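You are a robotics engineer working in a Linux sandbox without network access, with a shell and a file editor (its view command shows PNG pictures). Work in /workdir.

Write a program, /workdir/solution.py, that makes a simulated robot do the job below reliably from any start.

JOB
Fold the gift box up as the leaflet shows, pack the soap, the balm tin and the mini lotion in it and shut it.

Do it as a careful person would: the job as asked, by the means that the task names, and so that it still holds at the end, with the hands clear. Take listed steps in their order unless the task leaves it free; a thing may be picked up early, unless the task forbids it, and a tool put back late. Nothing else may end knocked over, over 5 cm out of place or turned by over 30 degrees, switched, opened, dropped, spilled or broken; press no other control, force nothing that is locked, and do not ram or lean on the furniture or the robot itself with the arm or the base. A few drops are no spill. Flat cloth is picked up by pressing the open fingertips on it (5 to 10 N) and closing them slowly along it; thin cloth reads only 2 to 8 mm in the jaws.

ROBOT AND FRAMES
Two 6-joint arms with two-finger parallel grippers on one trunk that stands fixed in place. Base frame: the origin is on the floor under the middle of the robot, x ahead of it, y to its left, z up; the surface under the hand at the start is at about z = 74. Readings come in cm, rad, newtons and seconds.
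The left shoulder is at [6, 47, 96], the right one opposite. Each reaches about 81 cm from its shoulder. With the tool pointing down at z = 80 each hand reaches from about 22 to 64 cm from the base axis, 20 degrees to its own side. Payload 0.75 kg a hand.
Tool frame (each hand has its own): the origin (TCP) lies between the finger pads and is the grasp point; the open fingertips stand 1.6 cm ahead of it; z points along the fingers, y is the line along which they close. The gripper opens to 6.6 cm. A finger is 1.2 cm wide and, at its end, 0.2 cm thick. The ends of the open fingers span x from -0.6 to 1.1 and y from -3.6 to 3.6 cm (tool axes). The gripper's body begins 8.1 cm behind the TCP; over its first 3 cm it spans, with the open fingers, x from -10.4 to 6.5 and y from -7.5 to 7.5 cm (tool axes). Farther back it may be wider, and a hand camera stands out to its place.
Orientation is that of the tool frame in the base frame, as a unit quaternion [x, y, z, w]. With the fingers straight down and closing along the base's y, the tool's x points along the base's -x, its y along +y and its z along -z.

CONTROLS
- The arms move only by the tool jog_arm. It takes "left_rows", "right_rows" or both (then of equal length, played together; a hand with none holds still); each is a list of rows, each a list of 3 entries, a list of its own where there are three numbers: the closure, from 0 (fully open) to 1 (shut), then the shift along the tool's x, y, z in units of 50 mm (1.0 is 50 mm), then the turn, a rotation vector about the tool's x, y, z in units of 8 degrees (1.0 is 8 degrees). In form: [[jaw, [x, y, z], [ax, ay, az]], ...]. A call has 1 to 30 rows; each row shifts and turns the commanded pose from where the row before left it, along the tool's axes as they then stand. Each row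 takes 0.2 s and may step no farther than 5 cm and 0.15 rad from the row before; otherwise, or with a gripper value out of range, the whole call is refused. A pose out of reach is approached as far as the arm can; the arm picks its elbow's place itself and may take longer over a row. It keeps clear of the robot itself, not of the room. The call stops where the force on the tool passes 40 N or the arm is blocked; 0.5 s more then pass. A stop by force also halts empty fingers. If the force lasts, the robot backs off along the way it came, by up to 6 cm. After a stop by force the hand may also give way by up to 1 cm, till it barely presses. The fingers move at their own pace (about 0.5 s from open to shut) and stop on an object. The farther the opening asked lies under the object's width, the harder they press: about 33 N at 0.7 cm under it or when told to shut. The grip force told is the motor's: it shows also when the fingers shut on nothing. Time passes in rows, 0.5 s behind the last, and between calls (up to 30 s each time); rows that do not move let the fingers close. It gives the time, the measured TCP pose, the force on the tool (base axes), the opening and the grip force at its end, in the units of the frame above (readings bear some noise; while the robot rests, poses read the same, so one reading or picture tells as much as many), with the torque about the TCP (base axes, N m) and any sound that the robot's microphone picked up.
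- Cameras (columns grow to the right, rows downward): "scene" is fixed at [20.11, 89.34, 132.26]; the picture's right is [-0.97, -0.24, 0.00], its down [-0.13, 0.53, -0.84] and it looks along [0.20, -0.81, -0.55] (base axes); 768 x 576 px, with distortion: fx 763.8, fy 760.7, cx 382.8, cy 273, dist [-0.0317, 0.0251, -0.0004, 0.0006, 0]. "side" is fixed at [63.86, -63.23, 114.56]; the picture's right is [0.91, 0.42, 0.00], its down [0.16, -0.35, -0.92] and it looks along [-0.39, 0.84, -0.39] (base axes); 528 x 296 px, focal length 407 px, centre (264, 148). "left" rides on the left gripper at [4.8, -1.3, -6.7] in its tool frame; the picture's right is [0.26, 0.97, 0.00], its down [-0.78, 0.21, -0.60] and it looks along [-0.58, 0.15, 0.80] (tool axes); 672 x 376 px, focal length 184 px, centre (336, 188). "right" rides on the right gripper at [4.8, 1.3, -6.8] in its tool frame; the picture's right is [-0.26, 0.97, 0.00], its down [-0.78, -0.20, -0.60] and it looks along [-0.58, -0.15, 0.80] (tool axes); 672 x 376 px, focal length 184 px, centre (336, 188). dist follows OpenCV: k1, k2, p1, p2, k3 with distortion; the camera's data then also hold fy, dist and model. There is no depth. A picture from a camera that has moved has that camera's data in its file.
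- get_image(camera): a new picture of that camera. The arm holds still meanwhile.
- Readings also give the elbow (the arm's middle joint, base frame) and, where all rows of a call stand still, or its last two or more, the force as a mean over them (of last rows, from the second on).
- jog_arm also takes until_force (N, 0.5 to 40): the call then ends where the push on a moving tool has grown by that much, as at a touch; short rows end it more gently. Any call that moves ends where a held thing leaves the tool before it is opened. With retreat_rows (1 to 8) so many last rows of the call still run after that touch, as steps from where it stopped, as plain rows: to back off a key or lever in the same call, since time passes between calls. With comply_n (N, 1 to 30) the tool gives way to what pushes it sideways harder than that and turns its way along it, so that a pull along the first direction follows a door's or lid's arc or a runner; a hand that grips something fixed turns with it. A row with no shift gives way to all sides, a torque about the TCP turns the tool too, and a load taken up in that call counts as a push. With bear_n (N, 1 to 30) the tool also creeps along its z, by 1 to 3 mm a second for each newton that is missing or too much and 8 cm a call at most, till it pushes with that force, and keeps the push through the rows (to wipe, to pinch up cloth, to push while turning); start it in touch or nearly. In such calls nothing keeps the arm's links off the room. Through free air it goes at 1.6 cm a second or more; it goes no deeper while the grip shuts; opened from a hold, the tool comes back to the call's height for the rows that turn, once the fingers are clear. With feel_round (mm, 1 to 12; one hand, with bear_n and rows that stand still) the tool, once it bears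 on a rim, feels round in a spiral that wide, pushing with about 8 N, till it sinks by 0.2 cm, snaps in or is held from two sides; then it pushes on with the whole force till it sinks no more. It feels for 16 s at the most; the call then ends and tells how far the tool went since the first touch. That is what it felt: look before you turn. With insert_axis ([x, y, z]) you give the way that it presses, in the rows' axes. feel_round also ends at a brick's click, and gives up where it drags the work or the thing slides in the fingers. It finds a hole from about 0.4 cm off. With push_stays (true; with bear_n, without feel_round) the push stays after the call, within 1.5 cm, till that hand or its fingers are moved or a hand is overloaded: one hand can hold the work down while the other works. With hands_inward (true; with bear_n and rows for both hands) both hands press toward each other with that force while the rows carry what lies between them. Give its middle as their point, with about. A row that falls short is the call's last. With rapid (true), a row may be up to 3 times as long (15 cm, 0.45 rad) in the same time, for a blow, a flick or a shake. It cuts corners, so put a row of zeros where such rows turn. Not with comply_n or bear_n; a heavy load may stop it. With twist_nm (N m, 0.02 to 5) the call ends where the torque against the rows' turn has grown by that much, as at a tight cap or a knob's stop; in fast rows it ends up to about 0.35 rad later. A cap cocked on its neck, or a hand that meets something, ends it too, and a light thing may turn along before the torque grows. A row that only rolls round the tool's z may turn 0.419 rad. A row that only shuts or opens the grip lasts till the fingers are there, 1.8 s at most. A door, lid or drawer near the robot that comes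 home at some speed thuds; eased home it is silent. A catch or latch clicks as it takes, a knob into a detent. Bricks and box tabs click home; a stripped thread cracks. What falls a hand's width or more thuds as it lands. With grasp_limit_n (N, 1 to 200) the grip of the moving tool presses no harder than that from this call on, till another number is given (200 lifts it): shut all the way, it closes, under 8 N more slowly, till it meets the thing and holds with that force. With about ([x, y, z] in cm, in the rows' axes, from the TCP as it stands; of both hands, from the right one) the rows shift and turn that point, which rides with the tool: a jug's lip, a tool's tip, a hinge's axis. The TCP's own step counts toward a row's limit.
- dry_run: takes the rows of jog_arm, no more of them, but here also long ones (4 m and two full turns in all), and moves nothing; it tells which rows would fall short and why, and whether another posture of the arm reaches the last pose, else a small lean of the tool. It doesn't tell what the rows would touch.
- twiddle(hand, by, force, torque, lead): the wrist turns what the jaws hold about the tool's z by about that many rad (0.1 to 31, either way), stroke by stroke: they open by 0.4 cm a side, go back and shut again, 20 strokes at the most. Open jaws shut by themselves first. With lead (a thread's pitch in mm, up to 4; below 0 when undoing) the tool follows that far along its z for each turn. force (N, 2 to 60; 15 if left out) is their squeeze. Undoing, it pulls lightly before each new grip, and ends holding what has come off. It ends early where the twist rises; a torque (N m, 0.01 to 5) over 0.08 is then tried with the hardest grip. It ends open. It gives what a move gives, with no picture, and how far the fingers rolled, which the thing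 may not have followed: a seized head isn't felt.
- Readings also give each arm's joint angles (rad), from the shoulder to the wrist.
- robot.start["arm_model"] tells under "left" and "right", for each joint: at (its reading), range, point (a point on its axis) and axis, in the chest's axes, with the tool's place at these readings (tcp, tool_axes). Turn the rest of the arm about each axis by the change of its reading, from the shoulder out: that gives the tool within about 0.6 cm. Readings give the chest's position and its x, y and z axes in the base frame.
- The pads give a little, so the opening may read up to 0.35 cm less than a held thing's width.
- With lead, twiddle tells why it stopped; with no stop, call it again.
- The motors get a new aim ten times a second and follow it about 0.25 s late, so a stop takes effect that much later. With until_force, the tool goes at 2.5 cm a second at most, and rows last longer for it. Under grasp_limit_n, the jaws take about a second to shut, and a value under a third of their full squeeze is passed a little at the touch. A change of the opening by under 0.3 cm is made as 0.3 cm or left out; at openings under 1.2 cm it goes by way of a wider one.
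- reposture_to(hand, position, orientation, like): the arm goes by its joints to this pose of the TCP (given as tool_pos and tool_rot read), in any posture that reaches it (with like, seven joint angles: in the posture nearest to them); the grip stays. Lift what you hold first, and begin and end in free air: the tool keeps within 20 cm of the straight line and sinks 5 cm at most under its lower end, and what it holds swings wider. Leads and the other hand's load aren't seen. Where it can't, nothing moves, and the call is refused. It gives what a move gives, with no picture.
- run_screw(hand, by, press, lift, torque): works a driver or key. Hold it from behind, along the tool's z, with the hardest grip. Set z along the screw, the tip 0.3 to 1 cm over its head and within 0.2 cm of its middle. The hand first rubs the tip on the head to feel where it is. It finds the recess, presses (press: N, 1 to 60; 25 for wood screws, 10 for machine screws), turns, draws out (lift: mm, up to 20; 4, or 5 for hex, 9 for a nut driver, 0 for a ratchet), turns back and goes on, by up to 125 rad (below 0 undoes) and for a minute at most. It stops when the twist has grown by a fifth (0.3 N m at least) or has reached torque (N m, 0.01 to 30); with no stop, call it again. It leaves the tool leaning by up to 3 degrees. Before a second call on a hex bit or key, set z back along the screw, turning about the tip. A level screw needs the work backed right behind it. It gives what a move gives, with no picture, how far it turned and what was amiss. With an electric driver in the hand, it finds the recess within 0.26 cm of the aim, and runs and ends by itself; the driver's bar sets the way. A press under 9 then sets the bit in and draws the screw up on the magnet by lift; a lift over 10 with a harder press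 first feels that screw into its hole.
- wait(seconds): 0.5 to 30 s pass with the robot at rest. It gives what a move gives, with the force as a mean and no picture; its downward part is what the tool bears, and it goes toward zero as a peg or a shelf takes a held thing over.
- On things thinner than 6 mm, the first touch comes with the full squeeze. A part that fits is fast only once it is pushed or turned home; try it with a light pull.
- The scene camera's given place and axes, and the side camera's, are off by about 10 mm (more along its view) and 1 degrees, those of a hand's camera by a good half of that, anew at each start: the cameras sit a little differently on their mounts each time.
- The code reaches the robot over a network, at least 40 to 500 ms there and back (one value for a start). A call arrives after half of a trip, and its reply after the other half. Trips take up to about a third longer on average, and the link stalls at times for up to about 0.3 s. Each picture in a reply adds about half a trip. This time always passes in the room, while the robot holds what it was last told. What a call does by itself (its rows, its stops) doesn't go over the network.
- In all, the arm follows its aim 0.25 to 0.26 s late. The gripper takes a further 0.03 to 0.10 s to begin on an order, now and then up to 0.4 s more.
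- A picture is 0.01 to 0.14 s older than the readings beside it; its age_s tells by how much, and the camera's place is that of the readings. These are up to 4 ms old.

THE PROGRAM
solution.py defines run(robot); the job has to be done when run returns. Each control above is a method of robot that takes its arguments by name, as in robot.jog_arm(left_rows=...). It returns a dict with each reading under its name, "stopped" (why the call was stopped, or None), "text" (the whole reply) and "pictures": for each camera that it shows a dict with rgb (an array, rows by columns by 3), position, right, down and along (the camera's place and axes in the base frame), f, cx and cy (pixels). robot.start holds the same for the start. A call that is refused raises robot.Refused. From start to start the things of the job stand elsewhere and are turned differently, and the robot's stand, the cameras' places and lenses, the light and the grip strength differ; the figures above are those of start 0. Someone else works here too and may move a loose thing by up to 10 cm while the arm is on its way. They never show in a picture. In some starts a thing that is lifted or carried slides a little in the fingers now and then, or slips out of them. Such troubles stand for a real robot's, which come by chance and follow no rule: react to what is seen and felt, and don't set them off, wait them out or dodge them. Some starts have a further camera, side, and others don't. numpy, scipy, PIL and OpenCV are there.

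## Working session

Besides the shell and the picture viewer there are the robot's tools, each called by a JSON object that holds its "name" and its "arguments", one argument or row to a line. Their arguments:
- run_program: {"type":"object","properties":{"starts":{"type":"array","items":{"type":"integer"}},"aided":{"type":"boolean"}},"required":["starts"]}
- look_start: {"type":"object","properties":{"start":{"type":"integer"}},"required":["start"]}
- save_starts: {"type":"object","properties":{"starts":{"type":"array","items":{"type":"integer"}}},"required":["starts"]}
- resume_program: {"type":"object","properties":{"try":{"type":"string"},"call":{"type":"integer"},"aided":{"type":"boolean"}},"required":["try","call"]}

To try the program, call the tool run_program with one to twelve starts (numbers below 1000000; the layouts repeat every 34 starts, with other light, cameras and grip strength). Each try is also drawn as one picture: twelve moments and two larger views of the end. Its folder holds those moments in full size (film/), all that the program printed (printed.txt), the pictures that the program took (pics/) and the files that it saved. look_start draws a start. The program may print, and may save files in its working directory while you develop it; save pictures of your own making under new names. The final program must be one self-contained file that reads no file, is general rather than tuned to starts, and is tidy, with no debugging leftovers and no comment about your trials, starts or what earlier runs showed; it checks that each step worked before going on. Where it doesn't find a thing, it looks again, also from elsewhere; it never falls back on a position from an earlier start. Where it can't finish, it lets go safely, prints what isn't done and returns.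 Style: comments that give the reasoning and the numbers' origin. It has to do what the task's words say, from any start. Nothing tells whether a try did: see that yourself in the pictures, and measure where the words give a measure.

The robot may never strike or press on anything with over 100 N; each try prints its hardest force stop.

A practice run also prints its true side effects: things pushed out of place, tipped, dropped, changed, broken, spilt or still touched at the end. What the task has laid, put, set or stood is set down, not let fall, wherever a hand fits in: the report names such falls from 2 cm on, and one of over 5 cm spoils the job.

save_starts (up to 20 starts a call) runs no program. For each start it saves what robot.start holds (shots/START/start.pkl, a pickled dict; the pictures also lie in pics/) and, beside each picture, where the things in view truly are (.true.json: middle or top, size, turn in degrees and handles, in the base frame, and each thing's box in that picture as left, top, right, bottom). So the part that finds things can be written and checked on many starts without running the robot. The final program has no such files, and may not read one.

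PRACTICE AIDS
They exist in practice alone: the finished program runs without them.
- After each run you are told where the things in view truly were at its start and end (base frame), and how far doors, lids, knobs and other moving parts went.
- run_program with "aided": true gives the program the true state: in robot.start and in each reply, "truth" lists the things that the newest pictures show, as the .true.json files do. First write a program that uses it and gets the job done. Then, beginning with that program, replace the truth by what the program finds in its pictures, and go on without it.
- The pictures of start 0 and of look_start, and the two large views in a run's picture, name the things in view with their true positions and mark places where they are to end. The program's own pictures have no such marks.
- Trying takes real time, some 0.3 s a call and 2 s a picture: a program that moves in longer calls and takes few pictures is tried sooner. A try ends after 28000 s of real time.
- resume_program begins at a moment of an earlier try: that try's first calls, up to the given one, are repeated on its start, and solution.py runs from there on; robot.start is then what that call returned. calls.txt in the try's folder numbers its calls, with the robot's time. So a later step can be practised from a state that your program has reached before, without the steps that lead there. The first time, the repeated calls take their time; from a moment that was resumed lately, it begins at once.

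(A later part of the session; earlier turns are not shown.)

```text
truly, at the start (base frame, cm): gift box middle [48.2, 11.1, 74.1], turned -11.0 degrees; soap middle [41.0, -24.5, 75.9], turned 111.0 degrees; gift box inside top [48.2, 11.3, 74.3], turned -11.0 degrees; balm tin middle [49.3, -21.2, 75.8], turned 95.0 degrees; mini lotion middle [58.0, -19.9, 75.9], turned -170.0 degrees; parts board middle [49.5, -22.2, 74.4], turned 105.0 degrees; gift box inner wall middle [45.3, -3.3, 74.1], turned to 0.0 degrees (shut 90.0, open 0.0); gift box left side middle [37.3, 13.3, 74.1], turned to 0.0 degrees (shut 90.0, open 0.0); gift box wall top middle [45.8, -0.7, 74.1], turned to -0.0 degrees (shut 90.0, open 0.0); gift box left front ear middle [35.5, 4.0, 74.1], turned to -0.0 degrees (shut 90.0, open 0.0); gift box left back ear middle [39.2, 22.4, 74.1], turned to 0.0 degrees (shut 90.0, open 0.0); gift box front wall middle [46.3, 2.0, 74.1], turned to -0.0 degrees (shut 90.0, open 0.0); gift box back wall middle [50.0, 20.3, 74.1], turned to -0.0 degrees (shut 90.0, open 0.0); gift box right front ear middle [57.1, -0.3, 74.1], turned to -0.0 degrees (shut 90.0, open 0.0); gift box left lid wing middle [42.0, 31.2, 74.1], turned to 0.0 degrees (shut 90.0, open 0.0); gift box lid middle [51.8, 28.9, 74.1], turned to -0.0 degrees (shut 90.0, open 0.0)
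truly, at the end (base frame, cm): gift box middle [39.8, 16.6, 74.1], turned 13.0 degrees; soap middle [37.3, 14.2, 75.4], turned -170.0 degrees; gift box inside top [39.8, 16.7, 74.3], turned 13.0 degrees; balm tin middle [44.8, 16.4, 75.3], turned -164.0 degrees; mini lotion middle [40.0, 20.7, 75.4], turned -77.0 degrees; gift box back wall middle [38.2, 23.4, 76.6], turned to 88.0 degrees (shut 90.0, open 0.0); gift box left back ear middle [32.5, 21.6, 76.6], turned to 90.1 degrees (shut 90.0, open 0.0); gift box right back ear middle [44.1, 24.3, 76.6], turned to 90.1 degrees (shut 90.0, open 0.0); parts board middle [49.5, -22.2, 74.4], turned 105.0 degrees; gift box lid middle [39.7, 17.2, 78.8], turned to 93.3 degrees (shut 90.0, open 0.0); gift box left lid wing middle [31.7, 15.0, 77.0], turned to 87.8 degrees (shut 90.0, open 0.0); gift box right lid wing middle [47.8, 18.9, 77.0], turned to 87.8 degrees (shut 90.0, open 0.0); gift box left side middle [31.4, 14.5, 76.6], turned to 89.4 degrees (shut 90.0, open 0.0); gift box right side middle [48.2, 18.6, 76.6], turned to 89.4 degrees (shut 90.0, open 0.0); gift box wall top middle [41.3, 10.1, 79.0], turned to 87.4 degrees (shut 90.0, open 0.0); gift box lid flap middle [41.2, 10.9, 76.7], turned to 86.5 degrees (shut 90.0, open 0.0)
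truly, parts that move: gift box inner wall turns from 90 (shut) to 0 (open) degrees: 0 at the start, 0 to 110.4 on the way, 91.7 at the end; gift box left side turns from 90 (shut) to 0 (open) degrees: 0 at the start, 0 to 144.2 on the way, 89.4 at the end; gift box wall top turns from 90 (shut) to 0 (open) degrees: -0 at the start, -0.3 to 97.6 on the way, 87.4 at the end; gift box left front ear turns from 90 (shut) to 0 (open) degrees: -0 at the start, -22.8 to 151.3 on the way, 89.6 at the end; gift box left back ear turns from 90 (shut) to 0 (open) degrees: 0 at the start, -22.7 to 148.4 on the way, 90.1 at the end; gift box front wall turns from 90 (shut) to 0 (open) degrees: -0 at the start, -1.7 to 90.5 on the way, 89.4 at the end; gift box back wall turns from 90 (shut) to 0 (open) degrees: -0 at the start, -1.4 to 90.5 on the way, 88 at the end; gift box right front ear turns from 90 (shut) to 0 (open) degrees: -0 at the start, -12.3 to 149 on the way, 89.6 at the end
finished

start 270: the program ran to its end; ended at 974 s after 410 calls; force stops 0; side effects: none; picture: runs/115_start270/film.png
truly, at the start (base frame, cm): gift box middle [34.1, 15.6, 74.1], turned -11.0 degrees; soap middle [33.5, -14.5, 75.9], turned 97.0 degrees; gift box inside top [34.1, 15.7, 74.3], turned -11.0 degrees; balm tin middle [42.3, -13.3, 75.8], turned 81.0 degrees; mini lotion middle [51.1, -14.1, 75.9], turned 176.0 degrees; gift box right side middle [44.9, 13.4, 74.1], turned to 0.0 degrees (shut 90.0, open 0.0); gift box back wall middle [35.9, 24.7, 74.1], turned to -0.0 degrees (shut 90.0, open 0.0); gift box right back ear middle [46.7, 22.5, 74.1], turned to 0.0 degrees (shut 90.0, open 0.0); gift box front wall middle [32.2, 6.4, 74.1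], turned to -0.0 degrees (shut 90.0, open 0.0); gift box right front ear middle [43.0, 4.1, 74.1], turned to -0.0 degrees (shut 90.0, open 0.0); gift box wall top middle [31.7, 3.7, 74.1], turned to -0.0 degrees (shut 90.0, open 0.0); gift box left side middle [23.2, 17.7, 74.1], turned to 0.0 degrees (shut 90.0, open 0.0); gift box inner wall middle [31.2, 1.1, 74.1], turned to 0.0 degrees (shut 90.0, open 0.0); gift box left back ear middle [25.1, 26.8, 74.1], turned to 0.0 degrees (shut 90.0, open 0.0); gift box lid middle [37.6, 33.3, 74.1], turned to -0.0 degrees (shut 90.0, open 0.0); gift box right lid wing middle [47.5, 31.7, 74.1], turned to 0.0 degrees (shut 90.0, open 0.0)
truly, at the end (base frame, cm): gift box middle [40.0, 16.9, 74.1], turned 13.0 degrees; soap middle [36.7, 14.6, 75.4], turned -168.0 degrees; gift box inside top [39.9, 17.0, 74.3], turned 13.0 degrees; balm tin middle [44.5, 16.5, 75.3], turned 158.0 degrees; mini lotion middle [39.6, 20.8, 75.4], turned -75.0 degrees; parts board middle [42.3, -14.3, 74.4], turned 91.0 degrees; gift box back wall middle [38.3, 23.7, 76.6], turned to 87.3 degrees (shut 90.0, open 0.0); gift box left back ear middle [32.6, 21.9, 76.6], turned to 89.4 degrees (shut 90.0, open 0.0); gift box right back ear middle [44.2, 24.7, 76.6], turned to 89.4 degrees (shut 90.0, open 0.0); gift box lid middle [39.8, 17.6, 78.9], turned to 92.7 degrees (shut 90.0, open 0.0); gift box left lid wing middle [31.8, 15.4, 77.1], turned to 87.7 degrees (shut 90.0, open 0.0); gift box left side middle [31.5, 14.9, 76.6], turned to 89.2 degrees (shut 90.0, open 0.0); gift box right lid wing middle [47.9, 19.2, 77.1], turned to 87.7 degrees (shut 90.0, open 0.0); gift box right side middle [48.4, 18.9, 76.6], turned to 89.2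 degrees (shut 90.0, open 0.0); gift box wall top middle [41.5, 10.4, 79.0], turned to 88.3 degrees (shut 90.0, open 0.0); gift box lid flap middle [41.3, 11.3, 77.0], turned to 86.9 degrees (shut 90.0, open 0.0)
truly, parts that move: gift box right side turns from 90 (shut) to 0 (open) degrees: 0 at the start, 0 to 144.3 on the way, 89.2 at the end; gift box back wall turns from 90 (shut) to 0 (open) degrees: -0 at the start, -1.3 to 90.5 on the way, 87.3 at the end; gift box right back ear turns from 90 (shut) to 0 (open) degrees: 0 at the start, -22.8 to 150.6 on the way, 89.4 at the end; gift box front wall turns from 90 (shut) to 0 (open) degrees: -0 at the start, -1.2 to 90.6 on the way, 89.4 at the end; gift box right front ear turns from 90 (shut) to 0 (open) degrees: -0 at the start, -22.9 to 147.9 on the way, 89.6 at the end; gift box wall top turns from 90 (shut) to 0 (open) degrees: -0 at the start, -0.3 to 97.5 on the way, 88.3 at the end; gift box left side turns from 90 (shut) to 0 (open) degrees: 0 at the start, 0 to 142.3 on the way, 89.2 at the end; gift box inner wall turns from 90 (shut) to 0 (open) degrees: 0 at the start, 0 to 108.5 on the way, 90.8 at the end
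finished

start 271: the program ran to its end; ended at 974 s after 494 calls; force stops 0; side effects: none; picture: runs/115_start271/film.png
truly, at the start (base frame, cm): gift box middle [36.6, 10.9, 74.1], turned -13.0 degrees; soap middle [41.5, -20.7, 75.9], turned 107.0 degrees; gift box inside top [36.7, 11.1, 74.3], turned -13.0 degrees; balm tin middle [50.0, -18.1, 75.8], turned 91.0 degrees; mini lotion middle [58.8, -17.5, 75.9], turned -174.0 degrees; gift box front wall middle [34.5, 1.8, 74.1], turned to -0.0 degrees (shut 90.0, open 0.0); parts board middle [50.2, -19.1, 74.4], turned 101.0 degrees; gift box wall top middle [33.8, -0.8, 74.1], turned to -0.0 degrees (shut 90.0, open 0.0); gift box inner wall middle [33.2, -3.5, 74.1], turned to 0.0 degrees (shut 90.0, open 0.0); gift box left side middle [25.9, 13.5, 74.1], turned to 0.0 degrees (shut 90.0, open 0.0); gift box left front ear middle [23.7, 4.2, 74.1], turned to -0.0 degrees (shut 90.0, open 0.0); gift box back wall middle [38.8, 20.0, 74.1], turned to -0.0 degrees (shut 90.0, open 0.0); gift box right side middle [47.4, 8.4, 74.1], turned to 0.0 degrees (shut 90.0, open 0.0); gift box right front ear middle [45.2, -0.9, 74.1], turned to -0.0 degrees (shut 90.0, open 0.0); gift box left back ear middle [28.0, 22.5, 74.1], turned to 0.0 degrees (shut 90.0, open 0.0); gift box right back ear middle [49.5, 17.4, 74.1], turned to 0.0 degrees (shut 90.0, open 0.0)
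truly, at the end (base frame, cm): gift box middle [39.0, 16.9, 74.1], turned 14.0 degrees; soap middle [36.1, 14.6, 75.4], turned -169.0 degrees; gift box inside top [39.0, 17.1, 74.3], turned 14.0 degrees; balm tin middle [43.5, 16.7, 75.3], turned -170.0 degrees; mini lotion middle [38.8, 20.9, 75.4], turned -76.0 degrees; gift box back wall middle [37.3, 23.7, 76.6], turned to 87.4 degrees (shut 90.0, open 0.0); gift box left back ear middle [31.6, 21.8, 76.6], turned to 89.4 degrees (shut 90.0, open 0.0); gift box right back ear middle [43.2, 24.8, 76.6], turned to 89.4 degrees (shut 90.0, open 0.0); parts board middle [50.2, -19.0, 74.4], turned 101.0 degrees; gift box lid middle [38.8, 17.6, 78.9], turned to 92.8 degrees (shut 90.0, open 0.0); gift box left lid wing middle [30.9, 15.3, 77.1], turned to 87.7 degrees (shut 90.0, open 0.0); gift box right lid wing middle [46.9, 19.4, 77.1], turned to 87.7 degrees (shut 90.0, open 0.0); gift box left side middle [30.6, 14.8, 76.6], turned to 89.2 degrees (shut 90.0, open 0.0); gift box right side middle [47.4, 19.1, 76.6], turned to 89.2 degrees (shut 90.0, open 0.0); gift box wall top middle [40.7, 10.5, 79.0], turned to 88.1 degrees (shut 90.0, open 0.0); gift box lid flap middle [40.4, 11.3, 77.0], turned to 86.9 degrees (shut 90.0, open 0.0)
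truly, parts that move: gift box front wall turns from 90 (shut) to 0 (open) degrees: -0 at the start, -2.2 to 90.5 on the way, 89.4 at the end; gift box wall top turns from 90 (shut) to 0 (open) degrees: -0 at the start, -0.3 to 97.2 on the way, 88.1 at the end; gift box inner wall turns from 90 (shut) to 0 (open) degrees: 0 at the start, 0 to 110.3 on the way, 91 at the end; gift box left side turns from 90 (shut) to 0 (open) degrees: 0 at the start, 0 to 143.1 on the way, 89.2 at the end; gift box left front ear turns from 90 (shut) to 0 (open) degrees: -0 at the start, -19.7 to 150.7 on the way, 89.6 at the end; gift box back wall turns from 90 (shut) to 0 (open) degrees: -0 at the start, -1.3 to 90.5 on the way, 87.4 at the end; gift box right side turns from 90 (shut) to 0 (open) degrees: 0 at the start, 0 to 142.9 on the way, 89.2 at the end; gift box right front ear turns from 90 (shut) to 0 (open) degrees: -0 at the start, -19.3 to 149.1 on the way, 89.6 at the end
finished

start 272: the program ran to its end; ended at 827 s after 397 calls; force stops 0; side effects: none; picture: runs/115_start272/film.png
truly, at the start (base frame, cm): gift box middle [37.6, 21.3, 74.1], turned 46.0 degrees; soap middle [49.8, -13.6, 75.9], turned -100.0 degrees; gift box inside top [37.5, 21.4, 74.3], turned 46.0 degrees; balm tin middle [41.1, -12.2, 75.8], turned -116.0 degrees; mini lotion middle [32.9, -8.8, 75.9], turned -21.0 degrees; parts board middle [41.4, -11.2, 74.4], turned -106.0 degrees; gift box left front ear middle [36.9, 6.7, 74.1], turned to -0.0 degrees (shut 90.0, open 0.0); gift box back wall middle [30.9, 27.7, 74.1], turned to -0.0 degrees (shut 90.0, open 0.0); gift box left side middle [30.0, 13.3, 74.1], turned to 0.0 degrees (shut 90.0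, open 0.0); gift box front wall middle [44.4, 14.8, 74.1], turned to -0.0 degrees (shut 90.0, open 0.0); gift box right side middle [45.2, 29.3, 74.1], turned to 0.0 degrees (shut 90.0, open 0.0); gift box left back ear middle [23.3, 19.7, 74.1], turned to 0.0 degrees (shut 90.0, open 0.0); gift box wall top middle [46.3, 12.9, 74.1], turned to -0.0 degrees (shut 90.0, open 0.0); gift box right back ear middle [38.5, 35.7, 74.1], turned to 0.0 degrees (shut 90.0, open 0.0); gift box right front ear middle [52.1, 22.7, 74.1], turned to -0.0 degrees (shut 90.0, open 0.0); gift box inner wall middle [48.3, 11.1, 74.1], turned to 0.0 degrees (shut 90.0, open 0.0)
truly, at the end (base frame, cm): gift box middle [39.6, 17.3, 74.1], turned 14.0 degrees; soap middle [37.1, 14.9, 75.4], turned 9.0 degrees; gift box inside top [39.5, 17.5, 74.3], turned 14.0 degrees; balm tin middle [44.4, 17.3, 75.3], turned -29.0 degrees; mini lotion middle [39.3, 21.1, 75.4], turned 103.0 degrees; gift box back wall middle [37.9, 24.2, 76.6], turned to 87.3 degrees (shut 90.0, open 0.0); gift box left back ear middle [32.2, 22.3, 76.6], turned to 89.4 degrees (shut 90.0, open 0.0); parts board middle [41.4, -11.2, 74.4], turned -106.0 degrees; gift box right back ear middle [43.8, 25.2, 76.6], turned to 89.4 degrees (shut 90.0, open 0.0); gift box lid middle [39.4, 18.0, 79.0], turned to 92.5 degrees (shut 90.0, open 0.0); gift box left lid wing middle [31.4, 15.8, 77.2], turned to 88.0 degrees (shut 90.0, open 0.0); gift box left side middle [31.1, 15.3, 76.6], turned to 89.2 degrees (shut 90.0, open 0.0); gift box right lid wing middle [47.5, 19.7, 77.2], turned to 87.7 degrees (shut 90.0, open 0.0); gift box right side middle [48.0, 19.4, 76.6], turned to 89.2 degrees (shut 90.0, open 0.0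); gift box wall top middle [41.1, 10.9, 79.0], turned to 88.4 degrees (shut 90.0, open 0.0); gift box lid flap middle [40.9, 11.7, 77.0], turned to 87.1 degrees (shut 90.0, open 0.0)
truly, parts that move: gift box left front ear turns from 90 (shut) to 0 (open) degrees: -0 at the start, -22.7 to 150.6 on the way, 89.6 at the end; gift box back wall turns from 90 (shut) to 0 (open) degrees: -0 at the start, -1.3 to 90.5 on the way, 87.3 at the end; gift box left side turns from 90 (shut) to 0 (open) degrees: 0 at the start, 0 to 144.2 on the way, 89.2 at the end; gift box front wall turns from 90 (shut) to 0 (open) degrees: -0 at the start, -1.2 to 90.5 on the way, 89.4 at the end; gift box right side turns from 90 (shut) to 0 (open) degrees: 0 at the start, 0 to 142.9 on the way, 89.2 at the end; gift box left back ear turns from 90 (shut) to 0 (open) degrees: 0 at the start, -22.6 to 149.7 on the way, 89.4 at the end; gift box wall top turns from 90 (shut) to 0 (open) degrees: -0 at the start, -0.2 to 97.7 on the way, 88.4 at the end; gift box right back ear turns from 90 (shut) to 0 (open) degrees: 0 at the start, -19.2 to 150.7 on the way, 89.4 at the end
finished

start 273: the program ran to its end; ended at 854 s after 427 calls; force stops 0; side effects: none; picture: runs/115_start273/film.png
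truly, at the start (base frame, cm): gift box middle [33.5, 15.8, 74.1], turned -25.0 degrees; soap middle [50.9, -18.3, 75.9], turned -102.0 degrees; gift box inside top [33.6, 15.9, 74.3], turned -25.0 degrees; balm tin middle [42.2, -16.5, 75.8], turned -118.0 degrees; mini lotion middle [34.2, -12.8, 75.9], turned -23.0 degrees; gift box right side middle [43.6, 11.1, 74.1], turned to 0.0 degrees (shut 90.0, open 0.0); gift box back wall middle [37.5, 24.2, 74.1], turned to -0.0 degrees (shut 90.0, open 0.0); gift box right back ear middle [47.5, 19.5, 74.1], turned to 0.0 degrees (shut 90.0, open 0.0); gift box front wall middle [29.6, 7.3, 74.1], turned to -0.0 degrees (shut 90.0, open 0.0); gift box right front ear middle [39.5, 2.5, 74.1], turned to -0.0 degrees (shut 90.0, open 0.0); parts board middle [42.6, -15.6, 74.4], turned -108.0 degrees; gift box wall top middle [28.4, 4.8, 74.1], turned to -0.0 degrees (shut 90.0, open 0.0); gift box left side middle [23.5, 20.5, 74.1], turned to -0.0 degrees (shut 90.0, open 0.0); gift box lid middle [41.2, 32.2, 74.1], turned to -0.0 degrees (shut 90.0, open 0.0); gift box right lid wing middle [50.4, 28.3, 74.1], turned to 0.0 degrees (shut 90.0, open 0.0); gift box left back ear middle [27.4, 28.8, 74.1], turned to 0.0 degrees (shut 90.0, open 0.0)
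truly, at the end (base frame, cm): gift box middle [39.7, 17.2, 74.1], turned 14.0 degrees; soap middle [37.0, 14.9, 75.4], turned 11.0 degrees; gift box inside top [39.7, 17.3, 74.3], turned 14.0 degrees; balm tin middle [44.5, 17.1, 75.3], turned -26.0 degrees; mini lotion middle [39.3, 21.2, 75.4], turned 103.0 degrees; parts board middle [42.6, -15.6, 74.4], turned -108.0 degrees; gift box back wall middle [38.0, 23.9, 76.6], turned to 87.9 degrees (shut 90.0, open 0.0); gift box left back ear middle [32.3, 22.1, 76.6], turned to 89.9 degrees (shut 90.0, open 0.0); gift box right back ear middle [43.9, 25.0, 76.6], turned to 89.9 degrees (shut 90.0, open 0.0); gift box lid middle [39.6, 17.8, 78.8], turned to 93.6 degrees (shut 90.0, open 0.0); gift box left lid wing middle [31.6, 15.5, 77.0], turned to 87.8 degrees (shut 90.0, open 0.0); gift box left side middle [31.3, 15.0, 76.6], turned to 89.4 degrees (shut 90.0, open 0.0); gift box right lid wing middle [47.6, 19.6, 77.0], turned to 87.8 degrees (shut 90.0, open 0.0); gift box right side middle [48.1, 19.3, 76.6], turned to 89.4 degrees (shut 90.0, open 0.0); gift box wall top middle [41.3, 10.7, 79.0], turned to 90.2 degrees (shut 90.0, open 0.0); gift box lid flap middle [41.1, 11.5, 76.7], turned to 86.2 degrees (shut 90.0, open 0.0)
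truly, parts that move: gift box right side turns from 90 (shut) to 0 (open) degrees: 0 at the start, 0 to 144.1 on the way, 89.4 at the end; gift box back wall turns from 90 (shut) to 0 (open) degrees: -0 at the start, -1.3 to 90.5 on the way, 87.9 at the end; gift box right back ear turns from 90 (shut) to 0 (open) degrees: 0 at the start, -22.3 to 150.2 on the way, 89.9 at the end; gift box front wall turns from 90 (shut) to 0 (open) degrees: -0 at the start, -1.7 to 90.6 on the way, 89.4 at the end; gift box right front ear turns from 90 (shut) to 0 (open) degrees: -0 at the start, -22.4 to 150.1 on the way, 89.6 at the end; gift box wall top turns from 90 (shut) to 0 (open) degrees: -0 at the start, -0.2 to 97.8 on the way, 90.2 at the end; gift box left side turns from 90 (shut) to 0 (open) degrees: -0 at the start, -0 to 145 on the way, 89.4 at the end; gift box lid turns from 90 (shut) to 0 (open) degrees: -0 at the start, -0.2 to 93.6 on the way, 93.6 at the end
finished

start 274: the program ran to its end; ended at 853 s after 418 calls; force stops 0; side effects: none; picture: runs/115_start274/film.png
truly, at the start (base frame, cm): gift box middle [41.6, 24.6, 74.1], turned -5.0 degrees; soap middle [49.9, -2.8, 75.9], turned -28.0 degrees; gift box inside top [41.6, 24.8, 74.3], turned -5.0 degrees; balm tin middle [45.8, -10.7, 75.8], turned -44.0 degrees; mini lotion middle [40.0, -17.4, 75.9], turned 51.0 degrees; gift box back wall middle [42.5, 33.9, 74.1], turned to -0.0 degrees (shut 90.0, open 0.0); gift box right side middle [52.6, 23.6, 74.1], turned to 0.0 degrees (shut 90.0, open 0.0); gift box right back ear middle [53.5, 32.8, 74.1], turned to 0.0 degrees (shut 90.0, open 0.0); gift box front wall middle [40.8, 15.3, 74.1], turned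 to -0.0 degrees (shut 90.0, open 0.0); gift box left side middle [30.6, 25.6, 74.1], turned to 0.0 degrees (shut 90.0, open 0.0); gift box left back ear middle [31.5, 34.9, 74.1], turned to 0.0 degrees (shut 90.0, open 0.0); gift box lid middle [43.3, 42.6, 74.1], turned to 0.0 degrees (shut 90.0, open 0.0); gift box wall top middle [40.5, 12.6, 74.1], turned to -0.0 degrees (shut 90.0, open 0.0); gift box right front ear middle [51.7, 14.1, 74.1], turned to -0.0 degrees (shut 90.0, open 0.0); gift box right lid wing middle [53.3, 42.0, 74.1], turned to 0.0 degrees (shut 90.0, open 0.0); parts board middle [45.0, -10.1, 74.4], turned -34.0 degrees
truly, at the end (base frame, cm): gift box middle [39.1, 16.3, 74.1], turned 12.0 degrees; soap middle [36.2, 13.9, 75.4], turned 8.0 degrees; gift box inside top [39.1, 16.4, 74.3], turned 12.0 degrees; balm tin middle [43.9, 15.8, 75.3], turned 45.0 degrees; mini lotion middle [38.2, 20.1, 75.4], turned 102.0 degrees; gift box back wall middle [37.7, 23.1, 76.6], turned to 87.4 degrees (shut 90.0, open 0.0); gift box left back ear middle [31.9, 21.5, 76.6], turned to 89.4 degrees (shut 90.0, open 0.0); gift box right back ear middle [43.6, 23.9, 76.6], turned to 89.4 degrees (shut 90.0, open 0.0); parts board middle [45.0, -10.3, 74.4], turned -34.0 degrees; gift box lid middle [39.0, 17.0, 78.9], turned to 92.7 degrees (shut 90.0, open 0.0); gift box left lid wing middle [30.9, 15.0, 77.1], turned to 87.7 degrees (shut 90.0, open 0.0); gift box left side middle [30.6, 14.5, 76.6], turned to 89.2 degrees (shut 90.0, open 0.0); gift box right lid wing middle [47.1, 18.4, 77.1], turned to 87.7 degrees (shut 90.0, open 0.0); gift box right side middle [47.6, 18.0, 76.6], turned to 89.2 degrees (shut 90.0, open 0.0); gift box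 wall top middle [40.5, 9.8, 79.0], turned to 88.6 degrees (shut 90.0, open 0.0); gift box lid flap middle [40.3, 10.6, 77.0], turned to 86.9 degrees (shut 90.0, open 0.0)
truly, parts that move: gift box back wall turns from 90 (shut) to 0 (open) degrees: -0 at the start, -1.3 to 90.5 on the way, 87.4 at the end; gift box right side turns from 90 (shut) to 0 (open) degrees: 0 at the start, 0 to 144.3 on the way, 89.2 at the end; gift box right back ear turns from 90 (shut) to 0 (open) degrees: 0 at the start, -22.9 to 148.3 on the way, 89.4 at the end; gift box front wall turns from 90 (shut) to 0 (open) degrees: -0 at the start, -3.7 to 90.6 on the way, 89.4 at the end; gift box left side turns from 90 (shut) to 0 (open) degrees: 0 at the start, 0 to 144.5 on the way, 89.2 at the end; gift box left back ear turns from 90 (shut) to 0 (open) degrees: 0 at the start, -23.4 to 149.3 on the way, 89.4 at the end; gift box lid turns from 90 (shut) to 0 (open) degrees: 0 at the start, -2.9 to 92.7 on the way, 92.7 at the end; gift box wall top turns from 90 (shut) to 0 (open) degrees: -0 at the start, -0.7 to 97.5 on the way, 88.6 at the end
finished
```

```bash
cd /workdir && dev/sum 115
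```

```text
## 15_start1004 {'front wall': 2, 'lid': 2} {'l!/S': 3}
   #395 OFF l-13; #412 OFF l-12; FINISHED t=946 bw=88 f=86 l=94 wt=88
## 115_start264 {'near side': 7, 'front wall': 2} {'l!/S': 6}
   FINISHED t=903 bw=87 f=87 l=92 wt=88
## 115_start265 {'far side': 2, 'near side': 2, 'front wall': 2} {'l!/S': 2}
   FINISHED t=858 bw=87 f=87 l=93 wt=88
## 115_start266 {'blank': 5, 'front wall': 2} {'l!/S': 3}
   FINISHED t=832 bw=88 f=87 l=93 wt=88
## 115_start267 {'blank': 4, 'front wall': 2} {'l!/S': 3}
   FINISHED t=859 bw=88 f=87 l=93 wt=86
## 115_start268 {'front wall': 2} {'l!/S': 3}
   FINISHED t=986 bw=87 f=87 l=93 wt=88
## 115_start269 {'blank': 4, 'far side': 2, 'near side': 2, 'front wall': 2} {'l!/S': 4}
   cal LLLLLLLLLRRRRRRRRS; #430 OFF l-10; FINISHED t=941 bw=88 f=86 l=93 wt=87
## 115_start270 {'near side': 2, 'front wall': 2} {'l!/S': 5}
   FINISHED t=974 bw=87 f=87 l=93 wt=88
## 115_start271 {'blank': 5, 'near side': 6, 'front wall': 2} {'l!/S': 6}
   FINISHED t=974 bw=87 f=87 l=93 wt=88
## 115_start272 {'near side': 2, 'front wall': 2} {'l!/S': 3}
   FINISHED t=827 bw=87 f=87 l=92 wt=88
## 115_start273 {'blank': 5, 'near side': 2, 'front wall': 2} {'l!/S': 2}
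   FINISHED t=854 bw=88 f=86 l=94 wt=90
## 115_start274 {'far side': 2, 'front wall': 3} {'l!/S': 1}
   #164 swing<act2 BUMP row 10 (left hand): the held thing left the tool; FINISHED t=853 bw=87 f=87 l=93 wt=89
```

```bash
cd /workdir; ls; ls dev | head -80; wc -l src/*.py; cat dev/mk
```

```text
dev
pics
runs
shots
solution.py
src
start0
tests
L
a4.py
a5.py
a6.py
a7.py
a8.py
cal1.py
cal2.py
camfit.py
debug.py
dr
e1.py
e10.py
e11.py
e12.py
e13.py
e14.py
e15.py
e16.py
e17.py
e18.py
e19.py
e2.py
e20.py
e21.py
e22.py
e23.py
e24.py
e25.py
e26.py
e27.py
e28.py
e3.py
e4.py
e5.py
e6.py
e7.py
e8.py
e9.py
geom.py
geom2.py
goods.py
grid.py
gtest.py
kin.py
leaf.py
leaflets.json
lg
lib0.py
lib1.py
lib2.py
lib3.py
ls
mall
maps.py
mini.py
mk
mk.sh
mk2.sh
mock.py
mock2.py
msum.py
opt.py
p2.py
p3.py
p4.py
p5.py
p6.py
p7.py
pk
prim.py
q
relook.py
sim.py
src_0421
src_0600
src_0630
src_after_slip
src_before_slip
sum
   232 src/1_base.py
   493 src/2_vision.py
   334 src/3_moving.py
   543 src/4_folding.py
   528 src/5_job.py
  2130 total
#!/usr/bin/env python3
"""mk [final] [runs/X/wN.pkl] [stop=step] [extra.py]: build solution.py"""
import sys,glob,base64,os
os.chdir('/workdir'); s=''.join(open(f).read() for f in sorted(glob.glob('src/*.py')))
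if 'final' not in sys.argv:
    s+=open('dev/debug.py').read()
    for a in sys.argv[1:]:
        if a.endswith('.pkl'): s=s.replace('RESUME = None','RESUME = %r'%base64.b64encode(open(a,'rb').read()).decode())
        if a.startswith('stop='): s=s.replace('STOP = None','STOP = %r'%a[5:])
        if a.endswith('.py'): s+=open(a).read()
open('solution.py','w').write(s); os.chdir('/tmp'); exec(compile(s,'solution.py','exec'),{})
```

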